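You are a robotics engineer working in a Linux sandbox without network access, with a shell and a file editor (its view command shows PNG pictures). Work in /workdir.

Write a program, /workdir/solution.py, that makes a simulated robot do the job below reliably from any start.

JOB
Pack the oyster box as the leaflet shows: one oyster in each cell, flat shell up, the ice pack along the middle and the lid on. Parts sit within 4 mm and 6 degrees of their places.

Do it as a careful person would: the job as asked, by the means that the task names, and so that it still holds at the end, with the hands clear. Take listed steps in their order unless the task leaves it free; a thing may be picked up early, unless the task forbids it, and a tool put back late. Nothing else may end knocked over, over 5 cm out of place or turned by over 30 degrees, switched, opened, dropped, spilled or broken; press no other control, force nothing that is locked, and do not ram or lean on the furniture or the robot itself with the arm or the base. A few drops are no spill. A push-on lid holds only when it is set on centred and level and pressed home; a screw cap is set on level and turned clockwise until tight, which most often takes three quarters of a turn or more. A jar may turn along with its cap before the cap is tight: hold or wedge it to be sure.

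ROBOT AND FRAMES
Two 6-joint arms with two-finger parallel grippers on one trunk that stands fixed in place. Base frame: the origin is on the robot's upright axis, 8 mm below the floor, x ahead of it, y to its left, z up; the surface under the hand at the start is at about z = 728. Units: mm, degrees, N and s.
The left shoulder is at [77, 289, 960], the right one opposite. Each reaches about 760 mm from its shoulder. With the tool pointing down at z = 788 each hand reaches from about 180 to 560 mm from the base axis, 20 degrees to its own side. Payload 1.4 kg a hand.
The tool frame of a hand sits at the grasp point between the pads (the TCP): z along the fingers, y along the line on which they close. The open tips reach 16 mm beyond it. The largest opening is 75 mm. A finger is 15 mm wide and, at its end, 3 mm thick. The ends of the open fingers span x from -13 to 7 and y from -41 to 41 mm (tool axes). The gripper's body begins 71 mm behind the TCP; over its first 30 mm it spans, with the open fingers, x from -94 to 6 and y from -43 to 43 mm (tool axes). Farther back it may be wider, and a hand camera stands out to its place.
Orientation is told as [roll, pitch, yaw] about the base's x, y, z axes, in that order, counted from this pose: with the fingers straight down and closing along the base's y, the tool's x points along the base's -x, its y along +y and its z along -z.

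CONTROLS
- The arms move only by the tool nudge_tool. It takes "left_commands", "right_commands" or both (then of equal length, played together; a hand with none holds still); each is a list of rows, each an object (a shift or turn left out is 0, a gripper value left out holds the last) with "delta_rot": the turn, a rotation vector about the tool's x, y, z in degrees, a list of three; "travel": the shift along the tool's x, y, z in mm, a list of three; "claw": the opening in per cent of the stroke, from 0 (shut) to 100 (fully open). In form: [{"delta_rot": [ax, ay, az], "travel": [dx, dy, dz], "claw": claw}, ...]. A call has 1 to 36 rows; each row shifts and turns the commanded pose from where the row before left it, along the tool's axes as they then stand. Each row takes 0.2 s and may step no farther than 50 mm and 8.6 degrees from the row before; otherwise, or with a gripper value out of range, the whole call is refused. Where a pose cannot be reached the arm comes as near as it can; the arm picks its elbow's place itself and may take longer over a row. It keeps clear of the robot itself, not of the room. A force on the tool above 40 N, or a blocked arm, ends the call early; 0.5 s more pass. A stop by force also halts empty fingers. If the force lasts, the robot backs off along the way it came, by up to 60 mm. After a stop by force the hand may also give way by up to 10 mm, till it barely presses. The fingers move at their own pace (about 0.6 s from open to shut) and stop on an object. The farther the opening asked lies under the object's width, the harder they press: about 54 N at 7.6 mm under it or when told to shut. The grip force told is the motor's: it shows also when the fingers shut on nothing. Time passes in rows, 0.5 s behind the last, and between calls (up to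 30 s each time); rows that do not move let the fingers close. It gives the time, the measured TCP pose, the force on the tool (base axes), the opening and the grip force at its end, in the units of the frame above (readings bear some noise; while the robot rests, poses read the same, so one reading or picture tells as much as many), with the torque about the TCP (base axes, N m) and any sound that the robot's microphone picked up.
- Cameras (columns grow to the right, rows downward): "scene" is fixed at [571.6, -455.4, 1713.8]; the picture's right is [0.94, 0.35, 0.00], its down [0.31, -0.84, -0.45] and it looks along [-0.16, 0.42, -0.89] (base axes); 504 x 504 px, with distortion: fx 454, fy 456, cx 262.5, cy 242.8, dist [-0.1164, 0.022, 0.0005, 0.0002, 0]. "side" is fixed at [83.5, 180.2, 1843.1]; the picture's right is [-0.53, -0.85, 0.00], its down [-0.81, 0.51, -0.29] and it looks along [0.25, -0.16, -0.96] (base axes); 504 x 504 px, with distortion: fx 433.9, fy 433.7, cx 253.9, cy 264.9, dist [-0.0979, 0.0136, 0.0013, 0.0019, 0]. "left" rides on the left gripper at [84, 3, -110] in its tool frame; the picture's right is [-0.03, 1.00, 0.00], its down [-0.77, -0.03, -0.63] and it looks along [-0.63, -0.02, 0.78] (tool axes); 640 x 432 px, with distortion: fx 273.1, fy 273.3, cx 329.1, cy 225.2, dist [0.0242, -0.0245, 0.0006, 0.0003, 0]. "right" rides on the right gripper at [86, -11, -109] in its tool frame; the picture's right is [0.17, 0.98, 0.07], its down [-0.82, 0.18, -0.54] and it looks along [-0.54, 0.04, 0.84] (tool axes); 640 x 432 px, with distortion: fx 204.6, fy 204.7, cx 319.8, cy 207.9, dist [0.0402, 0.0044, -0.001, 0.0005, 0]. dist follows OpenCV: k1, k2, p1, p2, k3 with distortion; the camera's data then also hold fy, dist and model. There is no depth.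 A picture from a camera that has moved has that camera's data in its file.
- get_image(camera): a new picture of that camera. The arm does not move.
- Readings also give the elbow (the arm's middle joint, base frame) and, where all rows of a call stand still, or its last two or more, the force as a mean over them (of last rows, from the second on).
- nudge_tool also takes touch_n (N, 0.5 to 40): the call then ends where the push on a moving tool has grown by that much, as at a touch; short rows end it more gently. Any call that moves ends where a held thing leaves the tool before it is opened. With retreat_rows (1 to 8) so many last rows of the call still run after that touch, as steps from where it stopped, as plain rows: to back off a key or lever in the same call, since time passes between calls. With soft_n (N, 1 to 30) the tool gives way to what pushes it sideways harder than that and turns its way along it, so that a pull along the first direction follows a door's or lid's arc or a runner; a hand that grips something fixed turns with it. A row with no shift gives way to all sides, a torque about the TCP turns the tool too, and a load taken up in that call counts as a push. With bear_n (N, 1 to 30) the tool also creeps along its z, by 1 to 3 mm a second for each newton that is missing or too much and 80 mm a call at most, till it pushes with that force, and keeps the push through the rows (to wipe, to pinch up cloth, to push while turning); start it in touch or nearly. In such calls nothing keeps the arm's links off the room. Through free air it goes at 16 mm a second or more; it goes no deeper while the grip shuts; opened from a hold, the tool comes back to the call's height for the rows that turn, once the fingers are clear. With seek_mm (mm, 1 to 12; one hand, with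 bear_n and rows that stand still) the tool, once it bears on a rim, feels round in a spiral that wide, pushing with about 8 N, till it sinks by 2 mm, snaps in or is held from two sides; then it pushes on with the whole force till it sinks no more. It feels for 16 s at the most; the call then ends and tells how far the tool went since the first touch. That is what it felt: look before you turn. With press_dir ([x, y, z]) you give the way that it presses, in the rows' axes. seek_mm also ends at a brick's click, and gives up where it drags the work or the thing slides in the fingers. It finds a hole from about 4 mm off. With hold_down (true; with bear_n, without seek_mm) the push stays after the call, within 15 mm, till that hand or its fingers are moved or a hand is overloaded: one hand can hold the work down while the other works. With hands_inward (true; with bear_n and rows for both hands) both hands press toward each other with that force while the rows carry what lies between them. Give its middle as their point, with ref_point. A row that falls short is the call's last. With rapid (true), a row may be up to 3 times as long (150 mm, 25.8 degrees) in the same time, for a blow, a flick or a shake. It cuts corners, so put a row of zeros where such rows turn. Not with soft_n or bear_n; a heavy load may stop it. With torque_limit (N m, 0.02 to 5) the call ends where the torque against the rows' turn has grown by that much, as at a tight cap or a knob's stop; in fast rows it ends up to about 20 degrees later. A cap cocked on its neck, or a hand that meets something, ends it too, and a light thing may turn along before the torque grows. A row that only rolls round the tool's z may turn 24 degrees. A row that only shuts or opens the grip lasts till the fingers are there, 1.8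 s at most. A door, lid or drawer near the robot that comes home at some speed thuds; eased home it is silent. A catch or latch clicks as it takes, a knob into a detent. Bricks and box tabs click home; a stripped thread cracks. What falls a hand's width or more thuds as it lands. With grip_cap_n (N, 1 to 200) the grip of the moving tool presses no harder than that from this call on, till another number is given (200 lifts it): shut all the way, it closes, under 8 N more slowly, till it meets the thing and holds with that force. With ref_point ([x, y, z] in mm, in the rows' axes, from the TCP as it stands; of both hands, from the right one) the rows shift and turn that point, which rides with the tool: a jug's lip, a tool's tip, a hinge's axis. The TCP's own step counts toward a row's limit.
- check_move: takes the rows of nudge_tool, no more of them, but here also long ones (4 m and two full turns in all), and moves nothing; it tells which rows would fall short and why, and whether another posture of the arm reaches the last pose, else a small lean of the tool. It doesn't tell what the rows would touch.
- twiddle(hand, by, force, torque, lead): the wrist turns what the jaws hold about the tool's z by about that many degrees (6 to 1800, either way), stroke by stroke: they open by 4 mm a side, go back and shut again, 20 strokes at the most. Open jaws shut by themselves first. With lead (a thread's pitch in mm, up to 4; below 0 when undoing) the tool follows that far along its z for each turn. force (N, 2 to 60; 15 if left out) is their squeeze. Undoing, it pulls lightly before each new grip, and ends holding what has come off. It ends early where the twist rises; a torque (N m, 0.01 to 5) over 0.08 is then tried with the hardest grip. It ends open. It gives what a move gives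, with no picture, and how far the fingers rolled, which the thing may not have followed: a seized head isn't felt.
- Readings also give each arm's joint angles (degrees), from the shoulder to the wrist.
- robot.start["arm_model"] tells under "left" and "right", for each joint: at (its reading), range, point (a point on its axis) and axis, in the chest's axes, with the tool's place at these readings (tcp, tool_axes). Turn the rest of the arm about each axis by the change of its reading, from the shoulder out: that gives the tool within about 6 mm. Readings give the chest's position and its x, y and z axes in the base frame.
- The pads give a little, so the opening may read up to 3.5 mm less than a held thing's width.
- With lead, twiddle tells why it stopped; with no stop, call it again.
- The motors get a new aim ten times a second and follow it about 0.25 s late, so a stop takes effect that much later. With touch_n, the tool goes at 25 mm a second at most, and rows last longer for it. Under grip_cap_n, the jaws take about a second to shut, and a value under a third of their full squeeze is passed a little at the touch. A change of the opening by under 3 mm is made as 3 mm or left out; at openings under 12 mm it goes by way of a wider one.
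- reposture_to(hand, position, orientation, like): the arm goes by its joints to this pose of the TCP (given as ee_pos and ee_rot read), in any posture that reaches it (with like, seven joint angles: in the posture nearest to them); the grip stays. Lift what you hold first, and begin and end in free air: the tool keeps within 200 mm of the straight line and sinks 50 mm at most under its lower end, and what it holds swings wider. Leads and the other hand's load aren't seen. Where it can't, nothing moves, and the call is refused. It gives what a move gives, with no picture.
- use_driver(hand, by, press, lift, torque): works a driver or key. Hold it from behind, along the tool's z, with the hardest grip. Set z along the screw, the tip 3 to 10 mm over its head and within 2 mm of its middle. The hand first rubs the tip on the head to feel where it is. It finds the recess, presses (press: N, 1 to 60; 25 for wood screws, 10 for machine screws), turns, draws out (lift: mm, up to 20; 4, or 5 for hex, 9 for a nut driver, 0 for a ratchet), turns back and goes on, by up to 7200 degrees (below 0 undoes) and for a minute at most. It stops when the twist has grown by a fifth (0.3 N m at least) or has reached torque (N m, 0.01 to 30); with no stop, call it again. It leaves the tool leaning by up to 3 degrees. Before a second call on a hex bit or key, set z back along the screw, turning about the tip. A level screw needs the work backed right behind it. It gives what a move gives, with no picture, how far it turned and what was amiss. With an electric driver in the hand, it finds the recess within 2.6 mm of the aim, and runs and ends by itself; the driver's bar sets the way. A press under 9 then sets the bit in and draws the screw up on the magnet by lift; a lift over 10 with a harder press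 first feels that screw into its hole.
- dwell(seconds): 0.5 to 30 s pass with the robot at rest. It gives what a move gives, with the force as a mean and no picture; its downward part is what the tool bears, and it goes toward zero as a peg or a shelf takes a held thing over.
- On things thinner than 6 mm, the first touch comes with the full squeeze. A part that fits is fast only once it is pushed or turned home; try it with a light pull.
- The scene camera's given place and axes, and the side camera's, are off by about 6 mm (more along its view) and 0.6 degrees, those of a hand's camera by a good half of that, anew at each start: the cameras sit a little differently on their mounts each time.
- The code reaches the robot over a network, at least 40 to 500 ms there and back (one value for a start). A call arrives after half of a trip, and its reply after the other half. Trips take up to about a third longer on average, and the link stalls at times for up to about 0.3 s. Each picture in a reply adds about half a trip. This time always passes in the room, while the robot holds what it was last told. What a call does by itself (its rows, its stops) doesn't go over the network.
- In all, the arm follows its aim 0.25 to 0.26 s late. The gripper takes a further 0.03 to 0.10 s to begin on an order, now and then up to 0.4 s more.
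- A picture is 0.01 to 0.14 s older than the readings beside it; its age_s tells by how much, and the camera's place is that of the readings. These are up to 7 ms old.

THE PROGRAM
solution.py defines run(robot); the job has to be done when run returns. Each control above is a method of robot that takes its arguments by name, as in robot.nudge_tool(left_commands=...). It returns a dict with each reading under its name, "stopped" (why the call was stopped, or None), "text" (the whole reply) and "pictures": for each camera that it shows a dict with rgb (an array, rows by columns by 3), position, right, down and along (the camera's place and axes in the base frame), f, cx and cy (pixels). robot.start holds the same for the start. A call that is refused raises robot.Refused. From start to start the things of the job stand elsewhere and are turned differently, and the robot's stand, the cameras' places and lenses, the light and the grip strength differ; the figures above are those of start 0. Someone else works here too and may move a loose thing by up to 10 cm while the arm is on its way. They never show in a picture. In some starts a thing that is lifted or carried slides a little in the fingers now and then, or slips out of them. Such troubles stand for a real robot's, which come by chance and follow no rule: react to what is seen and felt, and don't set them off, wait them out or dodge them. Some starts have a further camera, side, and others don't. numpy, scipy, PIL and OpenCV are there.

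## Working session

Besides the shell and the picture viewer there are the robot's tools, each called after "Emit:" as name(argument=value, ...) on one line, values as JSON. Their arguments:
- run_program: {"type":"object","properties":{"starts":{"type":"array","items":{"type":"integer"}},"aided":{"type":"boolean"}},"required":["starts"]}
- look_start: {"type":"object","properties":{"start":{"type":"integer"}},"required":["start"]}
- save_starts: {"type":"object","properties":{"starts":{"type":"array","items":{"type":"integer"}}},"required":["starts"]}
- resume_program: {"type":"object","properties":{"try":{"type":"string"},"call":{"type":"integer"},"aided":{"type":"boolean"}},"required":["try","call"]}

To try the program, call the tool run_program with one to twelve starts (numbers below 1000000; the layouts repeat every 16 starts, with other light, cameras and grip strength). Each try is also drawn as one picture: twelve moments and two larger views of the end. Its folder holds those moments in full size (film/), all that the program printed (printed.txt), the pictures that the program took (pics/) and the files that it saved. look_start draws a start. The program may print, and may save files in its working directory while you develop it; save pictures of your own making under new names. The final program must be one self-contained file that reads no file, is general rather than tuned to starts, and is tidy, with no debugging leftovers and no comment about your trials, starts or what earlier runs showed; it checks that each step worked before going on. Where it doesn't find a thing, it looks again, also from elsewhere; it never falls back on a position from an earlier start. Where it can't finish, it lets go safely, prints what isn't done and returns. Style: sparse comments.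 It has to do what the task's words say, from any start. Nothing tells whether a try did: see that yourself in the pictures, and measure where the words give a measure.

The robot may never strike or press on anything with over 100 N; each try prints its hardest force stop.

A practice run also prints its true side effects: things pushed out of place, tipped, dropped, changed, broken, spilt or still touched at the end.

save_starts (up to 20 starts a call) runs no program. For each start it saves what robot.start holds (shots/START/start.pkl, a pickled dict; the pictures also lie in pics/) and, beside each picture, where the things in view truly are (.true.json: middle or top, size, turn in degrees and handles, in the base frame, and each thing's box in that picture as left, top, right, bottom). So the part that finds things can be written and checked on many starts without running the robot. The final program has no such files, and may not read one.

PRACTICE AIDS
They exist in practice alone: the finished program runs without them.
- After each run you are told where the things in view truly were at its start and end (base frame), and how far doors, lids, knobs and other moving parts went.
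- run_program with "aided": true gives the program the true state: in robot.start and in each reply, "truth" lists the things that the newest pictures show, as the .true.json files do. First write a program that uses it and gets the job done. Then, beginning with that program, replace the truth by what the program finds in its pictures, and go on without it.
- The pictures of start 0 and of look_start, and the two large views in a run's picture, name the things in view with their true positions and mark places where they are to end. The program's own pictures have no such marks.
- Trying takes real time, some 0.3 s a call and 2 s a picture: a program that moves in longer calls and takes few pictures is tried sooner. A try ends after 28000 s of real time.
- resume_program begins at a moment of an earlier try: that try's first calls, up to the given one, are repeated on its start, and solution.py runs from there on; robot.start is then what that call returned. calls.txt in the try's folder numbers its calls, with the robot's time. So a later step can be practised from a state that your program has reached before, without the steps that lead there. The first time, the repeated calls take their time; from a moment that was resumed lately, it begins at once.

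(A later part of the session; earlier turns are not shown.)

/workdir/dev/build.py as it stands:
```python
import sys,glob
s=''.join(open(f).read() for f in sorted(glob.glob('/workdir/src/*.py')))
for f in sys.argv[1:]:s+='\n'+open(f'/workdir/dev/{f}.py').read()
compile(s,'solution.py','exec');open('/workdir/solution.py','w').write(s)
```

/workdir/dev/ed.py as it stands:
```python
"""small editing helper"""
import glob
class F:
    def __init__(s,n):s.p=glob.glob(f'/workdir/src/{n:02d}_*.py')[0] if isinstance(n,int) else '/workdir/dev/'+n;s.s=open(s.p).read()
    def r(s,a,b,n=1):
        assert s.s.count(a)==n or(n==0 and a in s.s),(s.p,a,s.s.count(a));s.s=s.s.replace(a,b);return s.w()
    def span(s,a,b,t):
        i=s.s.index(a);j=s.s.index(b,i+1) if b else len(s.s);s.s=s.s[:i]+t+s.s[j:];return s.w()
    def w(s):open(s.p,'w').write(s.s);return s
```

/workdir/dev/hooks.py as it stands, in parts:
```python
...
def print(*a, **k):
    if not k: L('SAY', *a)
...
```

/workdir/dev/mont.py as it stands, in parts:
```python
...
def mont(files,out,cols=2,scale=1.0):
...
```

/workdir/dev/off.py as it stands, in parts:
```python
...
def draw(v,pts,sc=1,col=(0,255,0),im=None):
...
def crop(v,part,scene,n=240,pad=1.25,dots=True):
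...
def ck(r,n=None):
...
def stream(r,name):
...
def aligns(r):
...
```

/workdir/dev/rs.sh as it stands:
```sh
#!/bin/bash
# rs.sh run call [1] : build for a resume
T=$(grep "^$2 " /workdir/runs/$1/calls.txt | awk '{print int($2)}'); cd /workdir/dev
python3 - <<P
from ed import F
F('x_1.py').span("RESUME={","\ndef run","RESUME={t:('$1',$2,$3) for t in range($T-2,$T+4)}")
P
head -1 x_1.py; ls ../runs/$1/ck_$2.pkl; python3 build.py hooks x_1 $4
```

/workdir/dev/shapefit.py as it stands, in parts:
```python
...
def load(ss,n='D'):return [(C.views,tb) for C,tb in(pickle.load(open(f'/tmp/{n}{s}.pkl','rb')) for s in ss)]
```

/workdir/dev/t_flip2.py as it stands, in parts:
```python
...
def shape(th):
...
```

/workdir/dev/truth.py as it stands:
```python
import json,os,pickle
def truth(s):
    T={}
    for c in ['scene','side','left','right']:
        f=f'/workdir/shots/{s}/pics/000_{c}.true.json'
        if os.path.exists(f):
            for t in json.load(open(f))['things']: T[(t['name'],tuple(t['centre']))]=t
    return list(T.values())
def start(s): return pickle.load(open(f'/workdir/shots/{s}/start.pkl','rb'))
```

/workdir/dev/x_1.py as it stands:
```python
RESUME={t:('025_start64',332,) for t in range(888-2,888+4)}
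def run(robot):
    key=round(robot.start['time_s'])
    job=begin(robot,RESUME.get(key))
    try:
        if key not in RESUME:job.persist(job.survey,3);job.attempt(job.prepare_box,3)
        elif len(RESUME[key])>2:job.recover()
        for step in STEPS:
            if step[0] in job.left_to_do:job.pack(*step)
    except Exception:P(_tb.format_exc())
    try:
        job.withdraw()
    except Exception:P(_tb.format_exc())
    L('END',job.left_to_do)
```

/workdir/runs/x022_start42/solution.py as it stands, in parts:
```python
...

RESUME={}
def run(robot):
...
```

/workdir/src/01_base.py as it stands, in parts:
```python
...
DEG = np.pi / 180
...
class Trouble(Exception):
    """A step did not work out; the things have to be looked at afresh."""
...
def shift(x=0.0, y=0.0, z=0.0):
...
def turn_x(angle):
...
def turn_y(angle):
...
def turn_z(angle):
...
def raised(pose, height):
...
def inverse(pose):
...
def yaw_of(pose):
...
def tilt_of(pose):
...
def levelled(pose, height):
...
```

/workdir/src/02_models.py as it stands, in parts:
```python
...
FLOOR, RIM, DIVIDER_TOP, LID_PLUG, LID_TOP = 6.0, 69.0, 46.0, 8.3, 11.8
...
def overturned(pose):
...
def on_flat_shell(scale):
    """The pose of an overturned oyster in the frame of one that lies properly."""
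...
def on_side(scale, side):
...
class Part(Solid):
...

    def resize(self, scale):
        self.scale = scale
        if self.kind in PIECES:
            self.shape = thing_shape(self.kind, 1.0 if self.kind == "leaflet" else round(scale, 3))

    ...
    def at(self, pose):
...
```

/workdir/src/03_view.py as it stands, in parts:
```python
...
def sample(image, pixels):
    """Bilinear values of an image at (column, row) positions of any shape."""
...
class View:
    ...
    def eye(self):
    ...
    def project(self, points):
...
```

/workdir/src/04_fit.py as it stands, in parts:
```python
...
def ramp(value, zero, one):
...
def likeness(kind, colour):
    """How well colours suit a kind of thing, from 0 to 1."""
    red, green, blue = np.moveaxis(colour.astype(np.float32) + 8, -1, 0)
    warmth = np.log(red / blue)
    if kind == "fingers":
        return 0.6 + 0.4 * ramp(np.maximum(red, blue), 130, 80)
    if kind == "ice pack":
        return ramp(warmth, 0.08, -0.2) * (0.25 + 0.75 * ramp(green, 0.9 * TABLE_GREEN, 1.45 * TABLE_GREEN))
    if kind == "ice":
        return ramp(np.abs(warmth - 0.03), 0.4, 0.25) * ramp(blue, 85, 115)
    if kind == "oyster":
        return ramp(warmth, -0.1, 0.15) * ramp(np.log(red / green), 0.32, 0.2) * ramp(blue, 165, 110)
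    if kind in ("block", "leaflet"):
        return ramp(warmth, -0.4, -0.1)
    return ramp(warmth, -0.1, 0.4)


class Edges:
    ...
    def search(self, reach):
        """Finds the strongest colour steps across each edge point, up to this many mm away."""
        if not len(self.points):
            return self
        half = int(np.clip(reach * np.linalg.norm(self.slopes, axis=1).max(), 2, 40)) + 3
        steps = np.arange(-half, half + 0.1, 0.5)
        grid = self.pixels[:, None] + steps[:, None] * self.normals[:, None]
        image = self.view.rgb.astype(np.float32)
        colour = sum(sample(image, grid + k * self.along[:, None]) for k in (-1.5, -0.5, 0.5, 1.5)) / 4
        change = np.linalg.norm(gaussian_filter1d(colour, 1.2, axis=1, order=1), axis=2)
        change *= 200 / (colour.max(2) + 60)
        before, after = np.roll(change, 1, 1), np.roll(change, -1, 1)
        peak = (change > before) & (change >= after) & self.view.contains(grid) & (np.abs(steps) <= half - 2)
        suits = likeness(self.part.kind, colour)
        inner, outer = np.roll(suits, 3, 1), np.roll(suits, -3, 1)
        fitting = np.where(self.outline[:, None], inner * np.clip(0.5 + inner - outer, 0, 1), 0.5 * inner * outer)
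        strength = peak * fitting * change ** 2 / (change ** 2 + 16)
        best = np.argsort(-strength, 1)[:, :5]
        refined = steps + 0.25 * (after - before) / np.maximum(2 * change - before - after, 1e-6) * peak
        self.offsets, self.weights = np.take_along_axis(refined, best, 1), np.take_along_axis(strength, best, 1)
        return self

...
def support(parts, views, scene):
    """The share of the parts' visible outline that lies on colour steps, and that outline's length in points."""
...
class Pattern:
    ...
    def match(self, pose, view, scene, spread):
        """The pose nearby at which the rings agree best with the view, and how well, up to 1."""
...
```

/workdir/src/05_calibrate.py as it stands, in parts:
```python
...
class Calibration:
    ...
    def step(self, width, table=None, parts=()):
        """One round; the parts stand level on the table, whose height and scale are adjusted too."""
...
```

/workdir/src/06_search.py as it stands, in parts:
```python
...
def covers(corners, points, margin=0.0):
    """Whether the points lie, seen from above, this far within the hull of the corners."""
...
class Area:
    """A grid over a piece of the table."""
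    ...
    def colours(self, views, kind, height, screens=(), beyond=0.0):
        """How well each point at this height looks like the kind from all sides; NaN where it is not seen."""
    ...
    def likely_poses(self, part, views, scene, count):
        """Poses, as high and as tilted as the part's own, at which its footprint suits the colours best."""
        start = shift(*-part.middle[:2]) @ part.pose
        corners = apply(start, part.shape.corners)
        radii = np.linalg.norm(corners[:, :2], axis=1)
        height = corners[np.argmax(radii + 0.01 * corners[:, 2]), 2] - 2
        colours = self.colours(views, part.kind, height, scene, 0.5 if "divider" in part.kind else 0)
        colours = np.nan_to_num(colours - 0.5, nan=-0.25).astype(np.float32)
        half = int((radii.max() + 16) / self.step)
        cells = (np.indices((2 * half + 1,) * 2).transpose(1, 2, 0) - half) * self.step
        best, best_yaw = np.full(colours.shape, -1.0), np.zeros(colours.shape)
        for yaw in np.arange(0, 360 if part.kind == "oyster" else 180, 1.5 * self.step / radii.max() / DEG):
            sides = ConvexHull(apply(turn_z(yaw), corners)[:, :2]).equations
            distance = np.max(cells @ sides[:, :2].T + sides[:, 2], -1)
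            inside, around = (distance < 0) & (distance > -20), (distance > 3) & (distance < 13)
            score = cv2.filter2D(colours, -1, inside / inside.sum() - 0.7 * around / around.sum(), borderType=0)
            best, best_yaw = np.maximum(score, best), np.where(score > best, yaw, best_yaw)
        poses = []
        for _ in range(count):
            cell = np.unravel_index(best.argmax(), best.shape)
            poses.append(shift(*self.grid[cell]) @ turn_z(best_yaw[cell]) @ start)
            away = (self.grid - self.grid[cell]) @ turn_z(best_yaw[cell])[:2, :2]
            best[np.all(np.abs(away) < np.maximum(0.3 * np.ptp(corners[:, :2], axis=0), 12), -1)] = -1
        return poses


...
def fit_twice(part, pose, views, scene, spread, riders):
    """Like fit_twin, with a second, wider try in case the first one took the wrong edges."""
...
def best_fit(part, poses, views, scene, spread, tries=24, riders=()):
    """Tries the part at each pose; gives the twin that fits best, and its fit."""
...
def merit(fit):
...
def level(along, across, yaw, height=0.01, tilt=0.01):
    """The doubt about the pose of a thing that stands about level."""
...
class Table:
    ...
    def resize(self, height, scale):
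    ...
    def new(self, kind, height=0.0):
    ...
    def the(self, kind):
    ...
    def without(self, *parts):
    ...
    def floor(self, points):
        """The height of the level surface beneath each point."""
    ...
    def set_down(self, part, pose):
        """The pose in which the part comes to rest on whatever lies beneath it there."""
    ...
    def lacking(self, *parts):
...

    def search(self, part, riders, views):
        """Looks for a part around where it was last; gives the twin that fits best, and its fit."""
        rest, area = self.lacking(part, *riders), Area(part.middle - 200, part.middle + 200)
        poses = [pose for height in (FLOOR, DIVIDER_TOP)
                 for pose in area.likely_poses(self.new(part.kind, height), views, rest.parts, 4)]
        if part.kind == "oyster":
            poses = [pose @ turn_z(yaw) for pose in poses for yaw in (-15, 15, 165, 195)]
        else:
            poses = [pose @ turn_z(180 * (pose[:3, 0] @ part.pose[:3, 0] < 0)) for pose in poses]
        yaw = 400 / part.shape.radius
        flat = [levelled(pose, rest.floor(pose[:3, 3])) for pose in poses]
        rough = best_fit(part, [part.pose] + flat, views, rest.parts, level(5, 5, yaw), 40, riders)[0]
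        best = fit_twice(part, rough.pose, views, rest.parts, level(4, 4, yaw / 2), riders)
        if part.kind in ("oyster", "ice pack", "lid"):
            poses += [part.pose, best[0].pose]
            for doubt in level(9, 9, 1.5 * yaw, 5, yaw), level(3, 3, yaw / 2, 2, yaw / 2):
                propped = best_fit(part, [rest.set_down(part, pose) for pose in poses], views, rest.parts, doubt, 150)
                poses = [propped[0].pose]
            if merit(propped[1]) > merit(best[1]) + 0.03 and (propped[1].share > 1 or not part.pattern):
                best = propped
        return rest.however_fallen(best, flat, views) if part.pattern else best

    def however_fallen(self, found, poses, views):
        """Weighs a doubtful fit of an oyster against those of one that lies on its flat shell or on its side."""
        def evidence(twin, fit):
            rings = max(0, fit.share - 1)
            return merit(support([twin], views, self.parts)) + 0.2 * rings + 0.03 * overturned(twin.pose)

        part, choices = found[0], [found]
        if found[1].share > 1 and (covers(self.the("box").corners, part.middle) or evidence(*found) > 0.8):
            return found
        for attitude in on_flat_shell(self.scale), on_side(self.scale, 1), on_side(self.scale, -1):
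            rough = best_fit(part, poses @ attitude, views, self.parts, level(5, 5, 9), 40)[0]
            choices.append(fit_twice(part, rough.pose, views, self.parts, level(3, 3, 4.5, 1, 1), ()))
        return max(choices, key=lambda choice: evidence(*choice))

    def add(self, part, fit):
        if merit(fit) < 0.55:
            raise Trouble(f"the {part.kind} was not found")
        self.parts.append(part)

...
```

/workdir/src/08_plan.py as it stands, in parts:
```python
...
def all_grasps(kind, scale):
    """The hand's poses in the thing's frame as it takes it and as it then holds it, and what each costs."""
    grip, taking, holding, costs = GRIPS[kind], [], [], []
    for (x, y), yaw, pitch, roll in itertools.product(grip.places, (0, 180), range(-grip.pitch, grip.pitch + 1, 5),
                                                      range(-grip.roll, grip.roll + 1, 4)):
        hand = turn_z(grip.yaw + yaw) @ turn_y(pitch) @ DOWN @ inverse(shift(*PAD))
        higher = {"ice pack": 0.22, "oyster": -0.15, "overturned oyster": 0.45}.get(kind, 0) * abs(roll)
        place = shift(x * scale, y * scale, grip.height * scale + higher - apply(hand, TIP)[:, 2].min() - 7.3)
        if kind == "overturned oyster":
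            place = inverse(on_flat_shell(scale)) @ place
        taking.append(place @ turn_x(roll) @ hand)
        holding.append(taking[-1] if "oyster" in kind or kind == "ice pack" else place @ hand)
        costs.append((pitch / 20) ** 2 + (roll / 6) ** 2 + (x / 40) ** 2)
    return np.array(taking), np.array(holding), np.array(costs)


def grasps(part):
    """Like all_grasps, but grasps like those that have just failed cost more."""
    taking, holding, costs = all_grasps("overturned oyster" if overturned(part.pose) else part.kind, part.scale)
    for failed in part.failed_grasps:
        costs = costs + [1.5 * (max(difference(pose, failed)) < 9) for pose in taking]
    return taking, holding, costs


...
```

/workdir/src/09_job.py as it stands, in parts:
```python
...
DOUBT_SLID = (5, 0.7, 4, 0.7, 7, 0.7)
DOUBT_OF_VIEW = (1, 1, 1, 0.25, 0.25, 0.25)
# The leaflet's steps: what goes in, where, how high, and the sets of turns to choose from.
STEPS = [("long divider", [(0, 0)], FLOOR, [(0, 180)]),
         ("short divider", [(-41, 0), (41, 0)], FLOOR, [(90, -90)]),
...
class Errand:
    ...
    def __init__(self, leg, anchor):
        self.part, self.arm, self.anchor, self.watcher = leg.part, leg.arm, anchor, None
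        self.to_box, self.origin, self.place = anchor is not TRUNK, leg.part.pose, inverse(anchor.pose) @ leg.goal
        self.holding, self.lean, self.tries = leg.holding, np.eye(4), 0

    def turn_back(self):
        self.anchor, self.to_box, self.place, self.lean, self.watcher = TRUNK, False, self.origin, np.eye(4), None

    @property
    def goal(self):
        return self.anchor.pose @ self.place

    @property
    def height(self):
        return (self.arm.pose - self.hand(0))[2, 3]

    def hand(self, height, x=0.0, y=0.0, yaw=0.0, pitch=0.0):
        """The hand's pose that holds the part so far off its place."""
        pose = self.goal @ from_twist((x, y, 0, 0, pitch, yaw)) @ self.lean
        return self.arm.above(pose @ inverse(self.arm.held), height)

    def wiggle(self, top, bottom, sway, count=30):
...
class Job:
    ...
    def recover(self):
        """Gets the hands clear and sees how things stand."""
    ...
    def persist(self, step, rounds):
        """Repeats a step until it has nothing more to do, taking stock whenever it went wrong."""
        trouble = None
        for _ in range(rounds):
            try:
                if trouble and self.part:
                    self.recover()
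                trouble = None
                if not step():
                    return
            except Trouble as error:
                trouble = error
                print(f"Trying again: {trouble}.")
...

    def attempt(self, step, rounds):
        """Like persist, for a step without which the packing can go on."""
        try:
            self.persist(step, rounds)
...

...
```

```bash
cd /workdir/dev; grep -E "SEARCH|SAY|GRIP|RELEASE|UPSET|Error|line " ../runs/029_start64/out.txt | head -60 | cut -c1-110; sed -i 's/ y%/ y%/' tr.py; cat tr.py
```

```text
332 t0 UPSET over None
332 t0 UPSET side [ 303.63 -270.02  757.22]
332 t0 GRIP right oyster [ 227. -264.  738.] x-8 p10 r-4 to [ 304. -270.  757.]
343 t926 RELEASE [ 0.8 -0.9  0.2  0.  -0.1  0.2]
351 t946  SEARCH oyster [ 304. -256.  738.] 1.92 100
351 t946 UPSET over None
351 t946 UPSET side [ 346.83 -208.14  757.22]
351 t946 GRIP right oyster [ 304. -256.  738.] x-8 p5 r4 to [ 347. -208.  757.]
360 t1001 RELEASE [ 1.4 -1.3  0.8 -0.4 -0.3 -0. ]
368 t1020  SEARCH oyster [ 352. -214.  738.] 1.93 100
368 t1020  GRIP right oyster [ 352. -214.  738.] x-8 p-5 r0 to [ 300. -120.  738.]
384 t1083   RELEASE [-0.7  0.3  0.8  0.7  0.2  0.2]
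389 t1091  GRIP left oyster [ 301. -119.  738.] x-8 p-0 r-4 to [330. 168. 733.]
406 t1139   RELEASE [-0.2 -0.9 -0.1 -0.  -0.4 -0.2]
from off import *
r=sys.argv[1];a,b=int(sys.argv[2]),int(sys.argv[3]);last={}
for n,T in stream(r,'truth'):
    if a<=n<=b:
        o=[]
        for t in T:
            if any(w in t['name'] for w in sys.argv[4:]):
                s='%s%s y%.0f z%s'%(t['name'][:9],[round(x) for x in t['centre']],t['yaw'],[round(x) for x in t['foot_top_z']])
                if s not in last:o.append(s)
                last[s]=1
        if o:print(n,' | '.join(o).replace(', ',','))
```

```bash
cd /workdir/dev; python3 - <<'E'
from ed import F
F('x_5.py').r("shift(42*e*k,0,2)@turn_y(108*e)","shift(42*e*k,0,h)@turn_y(106*e)").r("for e in(1,-1)]","for e in(1,-1) for h in(14,)]").r("shift(z=7)@on_side(k,s)","shift(z=4+19)@turn_x(-9*s)@shift(z=-19)@on_side(k,s)")
E
./rs.sh 025_start64 332 "" x_5
```

```text
RESUME={t:('025_start64',332,) for t in range(888-2,888+4)}
../runs/025_start64/ck_332.pkl
```

Emit:
resume_program(try="025_start64", call=332, aided=true)

```text
start 64: the program ran to its end; ended at 7857 s after 822 calls; force stops 0; side effects: none; picture: runs/030_start64/film.png
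truly, at the start (base frame, mm): oyster box middle [394.0, 88.0, 763.0], turned 166.0 degrees; long divider middle [554.0, 348.0, 757.0], turned -101.0 degrees; short divider middle [590.0, 341.0, 757.0], turned 79.0 degrees; short divider middle [625.0, 334.0, 757.0], turned 79.0 degrees; cupped oyster middle [371.0, -134.0, 752.0], turned 101.0 degrees; cupped oyster middle [352.0, -214.0, 752.0], turned 51.0 degrees; cupped oyster middle [311.0, -285.0, 752.0], turned 19.0 degrees; cupped oyster middle [283.0, -98.0, 752.0], turned 19.0 degrees; cupped oyster middle [249.0, -181.0, 752.0], turned 19.0 degrees; cupped oyster middle [227.0, -263.0, 752.0], turned -131.0 degrees; ice pack middle [560.0, -279.0, 737.0], turned 97.0 degrees; box lid middle [406.0, 375.0, 743.0], turned -104.0 degrees; ice pan middle [302.0, -196.0, 738.0], turned -110.0 degrees; divider block middle [590.0, 341.0, 739.0], turned -101.0 degrees
truly, at the end (base frame, mm): oyster box middle [398.0, 96.0, 763.0], turned 166.0 degrees; long divider middle [397.0, 96.0, 754.0], turned 166.0 degrees; short divider middle [438.0, 86.0, 754.0], turned -104.0 degrees; short divider middle [357.0, 106.0, 754.0], turned 76.0 degrees; cupped oyster middle [465.0, 23.0, 747.0], turned 165.0 degrees; cupped oyster middle [303.0, 63.0, 747.0], turned 166.0 degrees; cupped oyster middle [385.0, 44.0, 747.0], turned 166.0 degrees; cupped oyster middle [410.0, 146.0, 747.0], turned 165.0 degrees; cupped oyster middle [491.0, 124.0, 747.0], turned 165.0 degrees; cupped oyster middle [287.0, -363.0, 748.0], turned -36.0 degrees; ice pack middle [560.0, -279.0, 737.0], turned 97.0 degrees; box lid middle [406.0, 375.0, 743.0], turned -104.0 degrees; ice pan middle [302.0, -196.0, 738.0], turned -110.0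 degrees; divider block middle [591.0, 341.0, 739.0], turned -101.0 degrees; yellow gift tin middle [187.0, -786.0, 739.0], turned -13.0 degrees
Trying again: the oyster rolled away.
Trying again: the oyster was not found.
Trying again: the oyster was not found.
Trying again: the oyster was not found.
Trying again: the oyster was not found.
Trying again: the oyster was not found.
Trying again: the oyster was not found.
Trying again: the oyster was not found.
Trying again: the oyster was not found.
Trying again: the oyster was not found.
Trying again: the oyster was not found.
Trying again: the oyster was not found.
Trying again: the oyster was not found.
Trying again: the oyster was not found.
Trying again: the oyster was not found.
Trying again: the oyster was not found.
Trying again: the oyster was not found.
Trying again: the oyster was not found.
Trying again: the oyster was not found.
Trying again: the oyster was not found.
Trying again: the oyster was not found.
Trying again: the oyster was not found.
Trying again: the oyster was not found.
Trying again: the oyster was not found.
Trying again: the oyster was not found.
```

```bash
cd /workdir/dev; grep -E "SEARCH|SAY|GRIP|RELEASE|UPSET|Error|line " ../runs/030_start64/out.txt | head -60 | cut -c1-110
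```

```text
332 t0 UPSET over [ 342.45 -290.39  798.3 ]
332 t0 GRIP right oyster [ 227. -264.  738.] x-8 p40 r0 to [ 342. -290.  798.]
343 t925 RELEASE [-0.8 -0.1  0.7  0.5 -0.6 -0.5]
352 t949  SEARCH oyster [ 187. -478.  728.] 0.47 45
356 t989  SEARCH oyster [ 199. -498.  728.] 0.40 143
360 t1026  SEARCH oyster [ 272. -360.  740.] 0.44 262
360 t1026 SAY Trying again: the oyster rolled away.
367 t1082    SEARCH box [396.  97. 727.] 0.88 1508
372 t1106    SEARCH oyster [ 293. -370.  754.] 0.63 60
376 t1143    SEARCH oyster [383. -91. 759.] 0.71 34
380 t1180    SEARCH oyster [ 209. -490.  728.] 0.43 207
384 t1220    SEARCH oyster [ 199. -489.  728.] 0.44 55
389 t1265    SEARCH oyster [ 199. -489.  728.] 0.44 55
393 t1303    SEARCH oyster [ 323. -134.  767.] 0.69 95
393 t1303 SAY Trying again: the oyster was not found.
399 t1359    SEARCH box [398.  98. 727.] 0.88 1478
403 t1376    SEARCH oyster [ 272. -501.  728.] 0.46 65
407 t1416    SEARCH oyster [ 272. -501.  728.] 0.46 65
411 t1455    SEARCH oyster [ 272. -501.  728.] 0.46 65
415 t1494    SEARCH oyster [ 418. -108.  756.] 0.43 63
419 t1536    SEARCH oyster [ 184. -487.  728.] 0.51 90
423 t1574    SEARCH oyster [ 198. -491.  728.] 0.48 143
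423 t1574 SAY Trying again: the oyster was not found.
428 t1625    SEARCH box [397.  97. 727.] 0.86 1532
435 t1653    SEARCH oyster [ 217. -476.  755.] 0.69 53
441 t1704    SEARCH oyster [ 217. -476.  755.] 0.69 53
445 t1742    SEARCH oyster [ 216. -476.  755.] 0.69 53
449 t1787    SEARCH oyster [ 204. -209.  754.] 0.42 46
454 t1831    SEARCH oyster [ 179. -481.  728.] 0.49 57
458 t1870    SEARCH oyster [ 377. -131.  757.] 0.72 32
458 t1870 SAY Trying again: the oyster was not found.
464 t1928    SEARCH box [397.  96. 727.] 0.88 1605
469 t1949    SEARCH oyster [ 159. -477.  754.] 0.40 41
474 t1992    SEARCH oyster [ 155. -137.  743.] 0.40 81
478 t2030    SEARCH oyster [ 155. -137.  743.] 0.40 81
482 t2070    SEARCH oyster [ 179. -191.  756.] 0.46 58
486 t2111    SEARCH oyster [ 179. -190.  756.] 0.45 66
490 t2151    SEARCH oyster [ 192. -480.  728.] 0.50 92
490 t2151 SAY Trying again: the oyster was not found.
495 t2205    SEARCH box [398.  97. 727.] 0.93 1542
500 t2226    SEARCH oyster [ 288. -366.  728.] 0.76 64
504 t2265    SEARCH oyster [ 273. -359.  739.] 0.45 92
508 t2303    SEARCH oyster [329. -76. 764.] 0.38 134
512 t2345    SEARCH oyster [ 165. -207.  755.] 0.42 61
516 t2383    SEARCH oyster [ 299. -364.  754.] 0.49 140
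520 t2422    SEARCH oyster [ 297. -364.  755.] 0.50 199
520 t2422 SAY Trying again: the oyster was not found.
526 t2478    SEARCH box [398.  96. 727.] 0.94 1464
531 t2498    SEARCH oyster [ 276. -488.  730.] 0.43 61
535 t2538    SEARCH oyster [ 167. -207.  756.] 0.53 37
539 t2575    SEARCH oyster [ 214. -477.  742.] 0.47 68
544 t2620    SEARCH oyster [ 178. -484.  728.] 0.49 44
548 t2659    SEARCH oyster [ 183. -486.  728.] 0.50 104
552 t2697    SEARCH oyster [ 186. -486.  728.] 0.45 160
552 t2697 SAY Trying again: the oyster was not found.
559 t2756    SEARCH box [398.  97. 728.] 0.91 1605
564 t2776    SEARCH oyster [ 258. -468.  728.] 0.46 64
568 t2814    SEARCH oyster [ 173. -483.  728.] 0.51 99
572 t2852    SEARCH oyster [ 173. -483.  728.] 0.51 99
576 t2892    SEARCH oyster [ 260. -502.  754.] 0.43 55
```

```bash
cd /workdir/dev; export OMP_NUM_THREADS=1 OPENBLAS_NUM_THREADS=1; python3 - <<'E'
from off import *
seen=0
for n,t in stream('030_start64','truth'):
    for x in t:
        if n>345 and 'cupped' in x['name'] and x['centre'][1]<-100 and seen<2:print(n,x);seen+=1
fs=[f for f in sorted(glob.glob('/workdir/runs/030_start64/pics/*.png'),key=lambda f:int(f.split('/')[-1].split('_')[0])) if 348<=int(f.split('/')[-1].split('_')[0])<=362][:6]
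ims=[cv2.resize(cv2.imread(f),None,fx=.7,fy=.7,interpolation=cv2.INTER_AREA) for f in fs];print([f[-14:] for f in fs])
cv2.imwrite('/workdir/v/a.png',np.vstack([np.hstack(ims[:3]),np.hstack(ims[3:6])]))
E
```

```text
349 {'name': 'cupped oyster', 'centre': [287.0, -363.0, 748.0], 'size': [52.0, 83.0, 27.0], 'yaw': -36.0, 'tilt': 163, 'foot_top_z': [722.0, 775.0]}
352 {'name': 'cupped oyster', 'centre': [287.0, -363.0, 748.0], 'size': [52.0, 83.0, 27.0], 'yaw': -36.0, 'tilt': 163, 'foot_top_z': [722.0, 775.0]}
[]Traceback (most recent call last):
  File "<stdin>", line 8, in <module>
    return _nx.concatenate(arrs, 1, dtype=dtype, casting=casting)
           ~~~~~~~~~~~~~~~^^^^^^^^^^^^^^^^^^^^^^^^^^^^^^^^^^^^^^^
ValueError: need at least one array to concatenate
```

View /workdir/v/a.png

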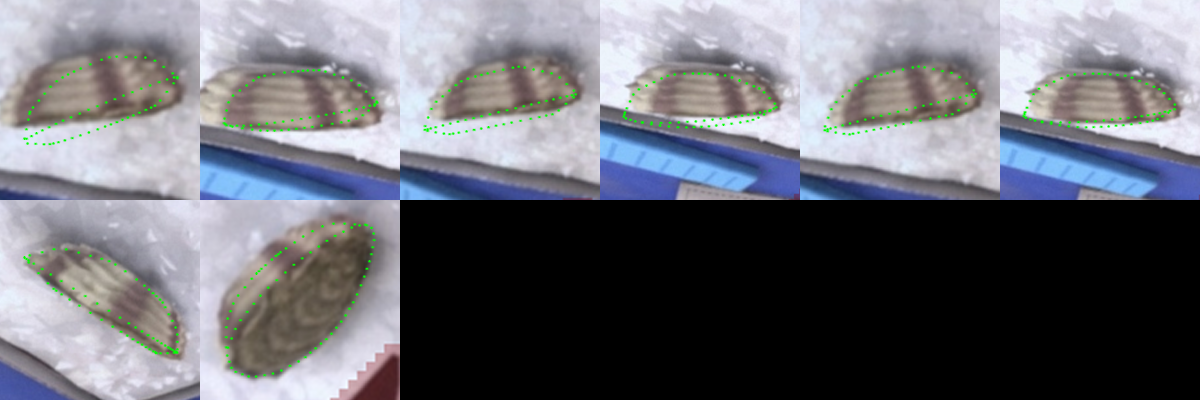

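```bash
cd /workdir/dev; export OMP_NUM_THREADS=1 OPENBLAS_NUM_THREADS=1; python3 - <<'E'
from off import *
import re
first={}
for l in open('/workdir/runs/030_start64/out.txt'):
    m=re.match(r'(\d+) t\d+ +align#(\d+) oyster',l)
    if m:first.setdefault(int(m[1]),int(m[2]))
print({k:v for k,v in first.items() if k<460})
want={first[360]:0,first[380]:1,first[393]:2,first[411]:3,first[445]:4};S={}
for n,a,b,V,sc,sp in aligns('030_start64'):
    if n in want:S[want[n]]=V
    if len(S)==5:break
pickle.dump(S,open('/tmp/S30.pkl','wb'))
mont([draw(v,np.array([[287,-363,748.],[187,-478,728]]),.68) for v in S[0]],'/workdir/v/a.png',3)
E
```

```text
{335: 1, 337: 2, 352: 3, 356: 11, 360: 19, 372: 29, 376: 37, 380: 45, 384: 53, 389: 61, 393: 69, 403: 79, 407: 87, 411: 95, 415: 103, 419: 111, 423: 119, 435: 129, 441: 137, 445: 145, 449: 153, 454: 161, 458: 169}
```

View /workdir/v/a.png

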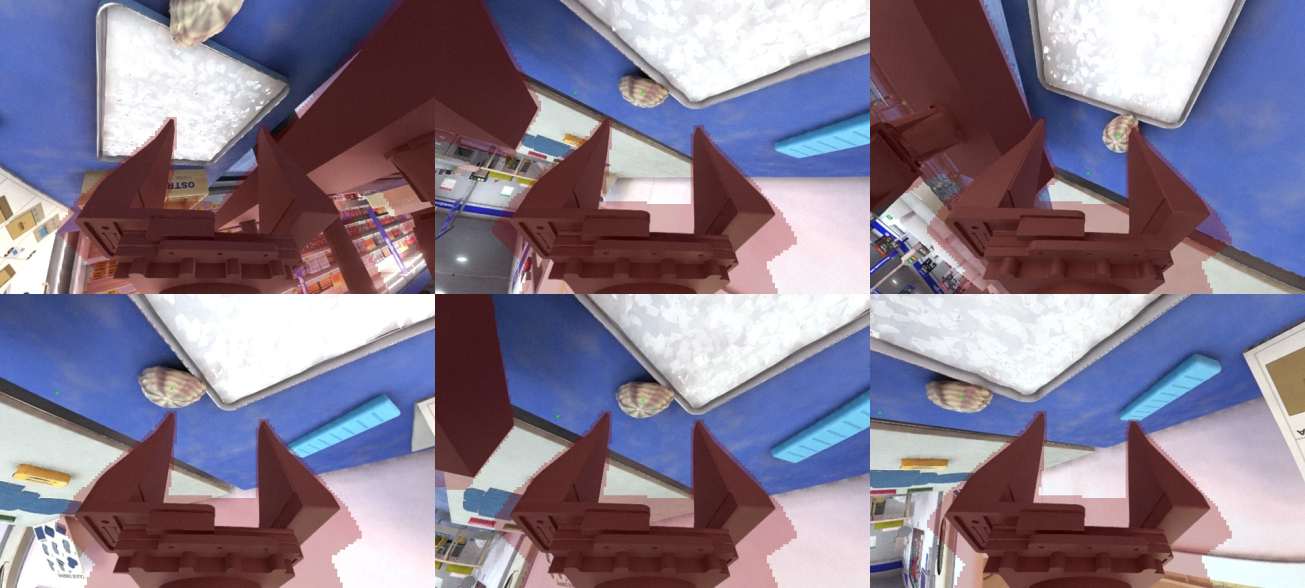

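```bash
cd /workdir/dev; export OMP_NUM_THREADS=1 OPENBLAS_NUM_THREADS=1; ls ../runs/030_start64 | grep ck | head -3; cat > t30.py <<'E'
from off import *
j=ck('030_start64',360);tb=j.table;p=j.part;S=pickle.load(open('/tmp/S30.pkl','rb'));print(p.middle)
rest=tb.lacking(p);area=Area(p.middle-200,p.middle+200);ims=[]
for k in range(3):
    V=S[k]
    for h in(FLOOR,):
        print(k,h,[(x[:2,3].round().tolist(),round(yaw_of(x))) for x in area.likely_poses(tb.new('oyster',h),V,rest.parts,6)])
    c=area.colours(V,'oyster',tb.height+22,rest.parts);ims.append(cv2.resize((np.nan_to_num(c,nan=.3)*255).astype(np.uint8),None,fx=2,fy=2))
cv2.imwrite('/workdir/v/a.png',np.hstack(ims))
for v in S[0]:
    px=v.project(np.array([[287,-363,755.]])+np.random.default_rng(0).uniform(-12,12,(200,3))*[1,1,0]);c=sample(v.rgb,px);print(np.percentile(c,[15,50,85],axis=0).round().tolist(), sample(v.rgb,v.project(np.array([[300,-230,738.]])+np.random.default_rng(0).uniform(-40,40,(200,3))*[1,1,0])).mean(0).round())
E
python3 t30.py
```

```text
ck_1027.pkl
ck_1059.pkl
ck_1090.pkl
[ 342.9  -289.83  751.39]
0 6.0 [([189.0, -490.0], 166), ([157.0, -490.0], 12), ([191.0, -254.0], 86), ([289.0, -352.0], 49), ([142.0, -475.0], -15), ([215.0, -490.0], 142)]
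1 6.0 [([175.0, -484.0], -3), ([203.0, -490.0], 154), ([150.0, -481.0], 160), ([183.0, -466.0], 173), ([289.0, -352.0], 62), ([234.0, -490.0], 166)]
2 6.0 [([175.0, -481.0], -9), ([202.0, -490.0], 12), ([148.0, -481.0], -9), ([143.0, -141.0], -70), ([143.0, -114.0], -83), ([142.0, -462.0], -40)]
[[161.0, 146.0, 138.0], [198.0, 188.0, 172.0], [227.0, 220.0, 200.0]] [240. 240. 243.]
[[170.0, 145.0, 134.0], [191.0, 169.0, 154.0], [213.0, 193.0, 172.0]] [246. 247. 248.]
[[171.0, 151.0, 142.0], [194.0, 182.0, 164.0], [215.0, 202.0, 183.0]] [252. 252. 254.]
[[170.0, 148.0, 138.0], [199.0, 184.0, 166.0], [223.0, 204.0, 183.0]] [254. 254. 255.]
[[151.0, 131.0, 122.0], [178.0, 166.0, 149.0], [200.0, 186.0, 168.0]] [242. 243. 246.]
[[164.0, 135.0, 125.0], [178.0, 156.0, 140.0], [203.0, 184.0, 164.0]] [233. 235. 240.]
```

View /workdir/v/a.png

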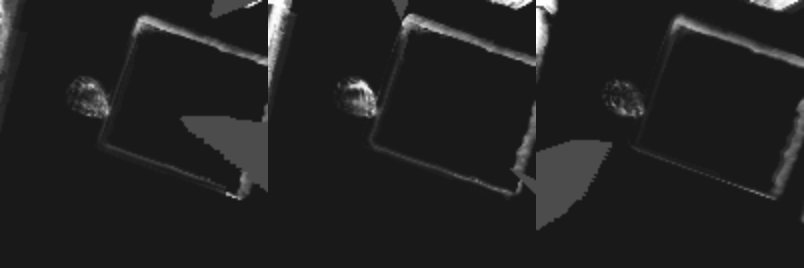

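```bash
cd /workdir/dev; export OMP_NUM_THREADS=1 OPENBLAS_NUM_THREADS=1; python3 - <<'E'
from ed import F
F(6).span('''    def search(self, part, riders, views):''','''    def add(self''','''    def search(self, part, riders, views):
        """Looks for a part around where it was last; gives the twin that fits best, and its fit."""
        def evidence(found):
            twin, fit = found
            return merit(support([twin], views, rest.parts)) + 0.2 * max(0, fit.share - 1)

        rest = self.lacking(part, *riders)
        twin, fit = upright = rest.search_lying(part, np.eye(4), riders, views)
        if not part.pattern or fit.share > 1 and (covers(self.the("box").corners, twin.middle) or evidence(upright) > 0.8):
            return upright
        attitudes = on_flat_shell(self.scale), on_side(self.scale, 1), on_side(self.scale, -1)
        return max(upright, *[rest.search_lying(part, attitude, riders, views) for attitude in attitudes], key=evidence)

    def search_lying(self, part, attitude, riders, views):
        """Looks for a part that lies in this attitude, flat or propped on something."""
        area, yaw = Area(part.middle - 200, part.middle + 200), 400 / part.shape.radius
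        poses = [pose @ inverse(attitude) for height in (FLOOR, DIVIDER_TOP)
                 for pose in area.likely_poses(part.at(raised(attitude, self.height + height)), views, self.parts, 4)]
        if part.kind == "oyster":
            poses = [pose @ turn_z(angle) for pose in poses for angle in (-15, 15, 165, 195)]
        else:
            poses = [pose @ turn_z(180 * (pose[:3, 0] @ part.pose[:3, 0] < 0)) for pose in poses]
        flat = [levelled(pose, self.floor(pose[:3, 3])) @ attitude for pose in poses]
        rough = best_fit(part, [part.pose] + flat, views, self.parts, level(5, 5, yaw), 40, riders)[0]
        best = fit_twice(part, rough.pose, views, self.parts, level(4, 4, yaw / 2), riders)
        if part.kind not in ("oyster", "ice pack", "lid"):
            return best
        poses += [part.pose, best[0].pose]
        for doubt in level(9, 9, 1.5 * yaw, 5, yaw), level(3, 3, yaw / 2, 2, yaw / 2):
            twin, fit = best_fit(part, [self.set_down(part, pose) @ attitude for pose in poses], views, self.parts, doubt, 150)
            poses = [twin.pose @ inverse(attitude)]
        trusted = fit.share > 1 or not part.pattern or overturned(twin.pose)
        return (twin, fit) if trusted and merit(fit) > merit(best[1]) + 0.03 else best

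''')
F(2).r('''    def resize(self, scale):
        self.scale = scale''','''    @property
    def aspect(self):
        return "overturned oyster" if self.kind == "oyster" and overturned(self.pose) else self.kind

    def resize(self, scale):
        self.scale = scale''')
F(4).r('''    if kind in ("block", "leaflet"):''','''    if kind == "overturned oyster":
        return ramp(warmth, 0.02, 0.14) * ramp(warmth, 0.65, 0.45) * ramp(blue, 35, 70)
    if kind in ("block", "leaflet"):''').r("likeness(self.part.kind,","likeness(self.part.aspect,")
F(6).r("self.colours(views, part.kind, height","self.colours(views, part.aspect, height")
F(8).r('''all_grasps("overturned oyster" if overturned(part.pose) else part.kind, part.scale)''','''all_grasps(part.aspect, part.scale)''')
F(9).span('''        trouble = None
        for _ in range(rounds):''','''    def attempt''','''        troubles = []
        for _ in range(rounds):
            try:
                if troubles and self.part:
                    self.recover()
                if not step():
                    return
                troubles = []
            except Trouble as trouble:
                troubles.append(str(trouble))
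                if troubles.count(str(trouble)) > PATIENCE:
                    raise
                print(f"Trying again: {trouble}.")
        raise Trouble(troubles[-1] if troubles else f"the {self.part.kind} does not come to lie in its place")

''')
F(9).r('''DOUBT_OF_VIEW = (1, 1, 1, 0.25, 0.25, 0.25)
''','''DOUBT_OF_VIEW = (1, 1, 1, 0.25, 0.25, 0.25)
PATIENCE = 6
''')
E
cat > t30.py <<'E'
from off import *
j=ck('030_start64',360);tb=j.table;p=j.part;S=pickle.load(open('/tmp/S30.pkl','rb'));ims=[]
for V in S[0][:2],S[0],S[1],S[2][:4],S[4][:4]:
    t=time.time();tw,fit=tb.search(p,[],V);print(len(V),tw.middle,round(yaw_of(tw.pose)),round(tilt_of(tw.pose)),'%.2f %.0f'%fit,'%.0f s'%(time.time()-t),flush=True)
    ims+=[crop(v,tw,tb.without(p),200,1.3) for v in V[-2:]]
mont(ims,'/workdir/v/a.png',5)
E
(timeout 560 python3 t30.py > /tmp/a.txt 2>&1 & (timeout 250 python3 t_side.py 167,111 /workdir/v/b.png; sed -e '/^p.pose=tw.pose/,$d' t_flip.py > /tmp/tf.py; PYTHONPATH=. timeout 300 python3 /tmp/tf.py) > /tmp/b.txt 2>&1; wait); cat /tmp/a.txt /tmp/b.txt
```

```text
2 [ 295.54 -371.61  740.05] 50 180 0.80 52 145 s
6 [ 290.32 -363.62  746.69] 58 160 0.94 258 150 s
6 [ 292.84 -369.81  740.05] 41 180 0.80 244 133 s
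167 4 [408.93 -47.71 749.94] 126 55 [0.61 0.54] 1.88 100 0.92 138 s
Traceback (most recent call last):
  File "/tmp/tf.py", line 1, in <module>
    from off import *
  File "/workdir/dev/off.py", line 3, in <module>
    for _f in sorted(glob.glob('/workdir/src/*.py')):exec(compile(open(_f).read(),_f,'exec'))
                                                     ~~~~^^^^^^^^^^^^^^^^^^^^^^^^^^^^^^^^^^^^
  File "/workdir/src/01_base.py", line 11, in <module>
    import cv2
ModuleNotFoundError: No module named 'cv2'
```

```bash
cd /workdir/dev; export OMP_NUM_THREADS=1 OPENBLAS_NUM_THREADS=1; python3 - <<'E'
from ed import F
F(6).r('''        if part.kind not in ("oyster", "ice pack", "lid"):
            return best''','''        if part.kind not in ("oyster", "ice pack", "lid") or lies_on_side(attitude):
            return best''')
F(2).r('''def on_flat_shell(''','''def lies_on_side(pose):
    return 45 < tilt_of(pose) < 90


def on_flat_shell(''')
F(9).r('''45 < tilt_of(part.pose) < 90''','''lies_on_side(part.pose)''')
F(2).r("45 < tilt_of(pose) < 90","0 < pose[2, 2] < np.cos(45 * DEG)")
F(1).span("def tilt_of(","def levelled(","")
E
echo 'def tilt_of(p):return np.arccos(np.clip(p[2,2],-1,1))/DEG' >> off.py; sed -i '1a def tilt_of(p):return np.arccos(np.clip(p[2,2],-1,1))/DEG' x_5.py
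sed -e '/^p.pose=tw.pose/,$d' t_flip.py > t_flip3.py; timeout 500 python3 t_flip3.py; grep -E "^(360|361) " ../runs/030_start64/calls.txt; ./rs.sh 030_start64 360 1
```

```text
69 [428.04 -45.83 766.83] -127 -0.97 0.84 101 88 s
48 [390.65 129.03 732.34] 143 -1.0 0.85 95 83 s
57 [392.27 125.1  734.42] 150 -0.99 0.88 300 87 s
360 1025.9 s get_image
361 1064.1 s nudge_tool
RESUME={t:('030_start64',360,1) for t in range(1025-2,1025+4)}
../runs/030_start64/ck_360.pkl
```

Emit:
resume_program(try="030_start64", call=360, aided=true)

```text
start 64: the program ran to its end; ended at 1749 s after 175 calls; force stops 0; side effects: none; picture: runs/031_start64/film.png
truly, at the start (base frame, mm): oyster box middle [394.0, 88.0, 763.0], turned 166.0 degrees; long divider middle [554.0, 348.0, 757.0], turned -101.0 degrees; short divider middle [590.0, 341.0, 757.0], turned 79.0 degrees; short divider middle [625.0, 334.0, 757.0], turned 79.0 degrees; cupped oyster middle [371.0, -134.0, 752.0], turned 101.0 degrees; cupped oyster middle [352.0, -214.0, 752.0], turned 51.0 degrees; cupped oyster middle [311.0, -285.0, 752.0], turned 19.0 degrees; cupped oyster middle [283.0, -98.0, 752.0], turned 19.0 degrees; cupped oyster middle [249.0, -181.0, 752.0], turned 19.0 degrees; cupped oyster middle [227.0, -263.0, 752.0], turned -131.0 degrees; ice pack middle [560.0, -279.0, 737.0], turned 97.0 degrees; box lid middle [406.0, 375.0, 743.0], turned -104.0 degrees; ice pan middle [302.0, -196.0, 738.0], turned -110.0 degrees; divider block middle [590.0, 341.0, 739.0], turned -101.0 degrees
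truly, at the end (base frame, mm): oyster box middle [397.0, 96.0, 763.0], turned 166.0 degrees; long divider middle [398.0, 96.0, 754.0], turned 166.0 degrees; short divider middle [438.0, 87.0, 754.0], turned -104.0 degrees; short divider middle [357.0, 106.0, 754.0], turned 76.0 degrees; cupped oyster middle [465.0, 23.0, 747.0], turned 166.0 degrees; cupped oyster middle [303.0, 63.0, 747.0], turned 166.0 degrees; cupped oyster middle [385.0, 45.0, 747.0], turned 166.0 degrees; cupped oyster middle [410.0, 146.0, 747.0], turned 165.0 degrees; cupped oyster middle [491.0, 125.0, 747.0], turned 166.0 degrees; cupped oyster middle [330.0, 169.0, 747.0], turned 165.0 degrees; ice pack middle [396.0, 96.0, 783.0], turned 166.0 degrees; box lid middle [397.0, 97.0, 805.0], turned 166.0 degrees; ice pan middle [302.0, -196.0, 738.0], turned -110.0 degrees; divider block middle [591.0, 341.0, 739.0], turned -101.0 degrees; yellow gift tin middle [187.0, -786.0, 739.0], turned -13.0 degrees
Trying again: the oyster is not where it was.
Trying again: the ice pack caught on something.
```

```bash
cd /workdir/dev; grep -E "SEARCH|SAY|GRIP|RELEASE|UPSET|Error|line " ../runs/031_start64/out.txt | head -40 | cut -c1-110
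```

```text
367 t1054    SEARCH box [396.  96. 727.] 0.89 1499
372 t1079    SEARCH oyster [ 293. -370.  754.] 0.88 58
376 t1116    SEARCH oyster [ 295. -368.  756.] 0.92 146
380 t1154    SEARCH oyster [ 289. -370.  758.] 0.93 288
380 t1154  GRIP right oyster [ 289. -370.  758.] x-8 p-35 r4 to [ 374. -212.  778.]
382 t1192 SAY Trying again: the oyster is not where it was.
388 t1218    SEARCH box [399.  97. 728.] 0.81 1730
395 t1256    SEARCH box [398.  97. 728.] 0.87 3293
401 t1281    SEARCH oyster [ 285. -367.  763.] 0.81 136
405 t1319    SEARCH oyster [ 289. -371.  760.] 0.88 263
409 t1360    SEARCH oyster [ 287. -369.  761.] 0.85 405
409 t1360  GRIP right oyster [ 287. -369.  761.] x-8 p-40 r-4 to [ 374. -172.  778.]
419 t1420   RELEASE [ 1.   1.1  0.2  0.2 -0.1 -0.6]
427 t1443    SEARCH oyster [ 353. -131.  738.] 1.92 100
427 t1443  GRIP left oyster [ 353. -131.  738.] x-8 p-15 r-4 to [329. 168. 734.]
456 t1545   RELEASE [-0.7 -0.9 -2.2  0.1 -0.6  0.3]
461 t1555  GRIP right ice pack [ 561. -280.  728.] x22 p-10 r4 to [398.  98. 774.]
477 t1604 SAY Trying again: the ice pack caught on something.
482 t1618    SEARCH box [399.  96. 726.] 0.96 1188
496 t1648   RELEASE [-0.4  0.3 -1.4  0.6  0.2  0.1]
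502 t1658  GRIP left lid [406. 376. 728.] x0 p-5 r0 to [397.  97. 789.]
527 t1728   RELEASE [-0.1  0.5 -0.1 -0.  -0.4 -0. ]
```

```bash
cd /workdir/dev; awk '$1>=469 && $1<=478' ../runs/031_start64/out.txt | cut -c1-170
```

```text
469 t1579   gap 0.0 -> 54.6 F 54
470 t1581  steer [-0.4 0.6 -29.9|-0.1 -0.2 0.3] -> [-1.1 -0.3 1.4|-0.2 -0.1 -0.3]
470 t1581  PUT ice pack
475 t1598   align#86 box 0.88 1107 [ 0.7 -0.7 -0.7 -0.7 -0.1  0.1]
475 t1598   align#87 box 0.88 1107 [-0.  -0.1 -0.  -0.1 -0.   0. ]
475 t1598   align#88 ice pack 0.98 149 [-0.4 -0.2 -0.  -0.9 -0.  -0.3]
475 t1598   align#89 ice pack 0.98 149 [-0. -0. -0. -0.  0. -0.]
476 t1602   steer [-2.1 -1.3 6.5|0.4 0.5 0.1] -> [-1.3 -1.3 -4.7|-0.4 0.6 -0.3]
477 t1604   steer [-1.3 -1.3 11.4|-0.4 0.6 -0.3] -> [1.9 0.2 8.3|0.2 -0.0 0.2]
477 t1604   height 22.3
477 t1604 SAY Trying again: the ice pack caught on something.
477 t1604 ck
477 t1604  RECOVER ice pack
478 t1606   steer [-0.0 -0.0 -16.8|0.0 0.0 0.0] -> [-0.9 -0.4 0.1|0.2 -0.1 0.0]
```

```bash
cd /workdir/dev; python3 - <<'E'
from ed import F
F('x_1.py').span("RESUME={","\ndef run","RESUME={}")
E
cp -r ../src old/src_032; python3 build.py; cd ..; python3 -m pyflakes solution.py 2>&1 | head; wc -l solution.py; tail -5 solution.py; cat dev/res2.py | head -40
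```

```text
python3.13: No module named pyflakes
2266 solution.py
        print("The box is packed and closed.")
    try:
        job.withdraw()
    except (Trouble, robot.Refused) as trouble:
        print(f"The hands may not be clear: {trouble}.")
from res import *
def gauge(r,j):
    A,B=[],[];seen=[]
    for m,tt in stream(r,'truth'):
        if m<78:seen+=tt
    for p in j.table.parts:
        ts=[t for t in seen if KIND.get(t['name'],t['name'])==p.kind and p.kind in('lid','ice pack','oyster')]
        if ts:
            t=min(ts,key=lambda t:np.hypot(*(p.pose[:2,3]-t['centre'][:2])));A.append(p.pose[:3,3]);B.append([*t['centre'][:2],t['foot_top_z'][0]])
    A,B=np.array(A),np.array(B);a,b=A-A.mean(0),B-B.mean(0);yaw=np.arctan2((a[:,0]*b[:,1]-a[:,1]*b[:,0]).sum(),(a[:,:2]*b[:,:2]).sum())/DEG
    return shift(*B.mean(0))@turn_z(yaw)@shift(*-A.mean(0))
if __name__=='__main__':
    r='020_start44';j=ck(r);G=gauge(r,j);print(to_twist(G))
    for a in j.arms:print(to_twist(inverse(SHOULDER[a.side])@G@shoulder_error(a.side,a.errors)@SHOULDER[a.side]))
    V=pics(r,j);S=V[:35];t=j.table;ice=t.the('ice pack')
    X=[v for v in V if v.n>=530 and v.arm.side=='right' and v.contains(v.project(ice.middle[None]))[0] and v.q[0]<40][:34]
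    V=S+X;P0=[v.pose for v in V];loose=[v.arm.side=='right' and v.q[2]<75 for v in V]
    for v,l in zip(V,loose):
        if l:tw=copy(ice);f=align(tw,[v],[],level(12,12,2,8,.01),300);v.pose=ice.pose@inverse(tw.pose)@v.pose
    M=matched_rays(V)
    for w in (12,8,4,3,2,1,1,1):
        A,b=feature_equations(V,M,w);A2,b2=edge_equations(V,[ice],[],1.5);A+=A2[:-7,:-7];b+=b2[:-7]
        now=np.concatenate([to_twist(inverse(p)@v.pose) for p,v in zip(P0,V)]);sp=np.concatenate([np.repeat([20,6] if l else[.5,.1],3) for l in loose])
        d=np.linalg.solve(A+np.diag(sp**-2.),b-now/sp**2).reshape(-1,6)
        for v,t in zip(V,d):v.pose=v.pose@from_twist(t)
    for k,(v,p) in sorted(enumerate(zip(V,P0)),key=lambda e:-e[1][0].q[2]):
        if v.arm.side=='left' or v.q[2]>100:continue
        a=v.arm;h=v.pose@inverse(a.mount);h0=p@inverse(a.mount);E=inverse(from_twist(a.errors[3]))
        print(((M[0]==k)|(M[1]==k)).sum(),v.q.round(),'tcp',(h-h0)[:3,3].round(),to_twist(h@inverse(h0))[3:].round(1),'e',(backward(a.side,G@h@E)-v.q).round(1),'vs read',(G@h-forward(a.side,v.q))[:3,3].round())
```

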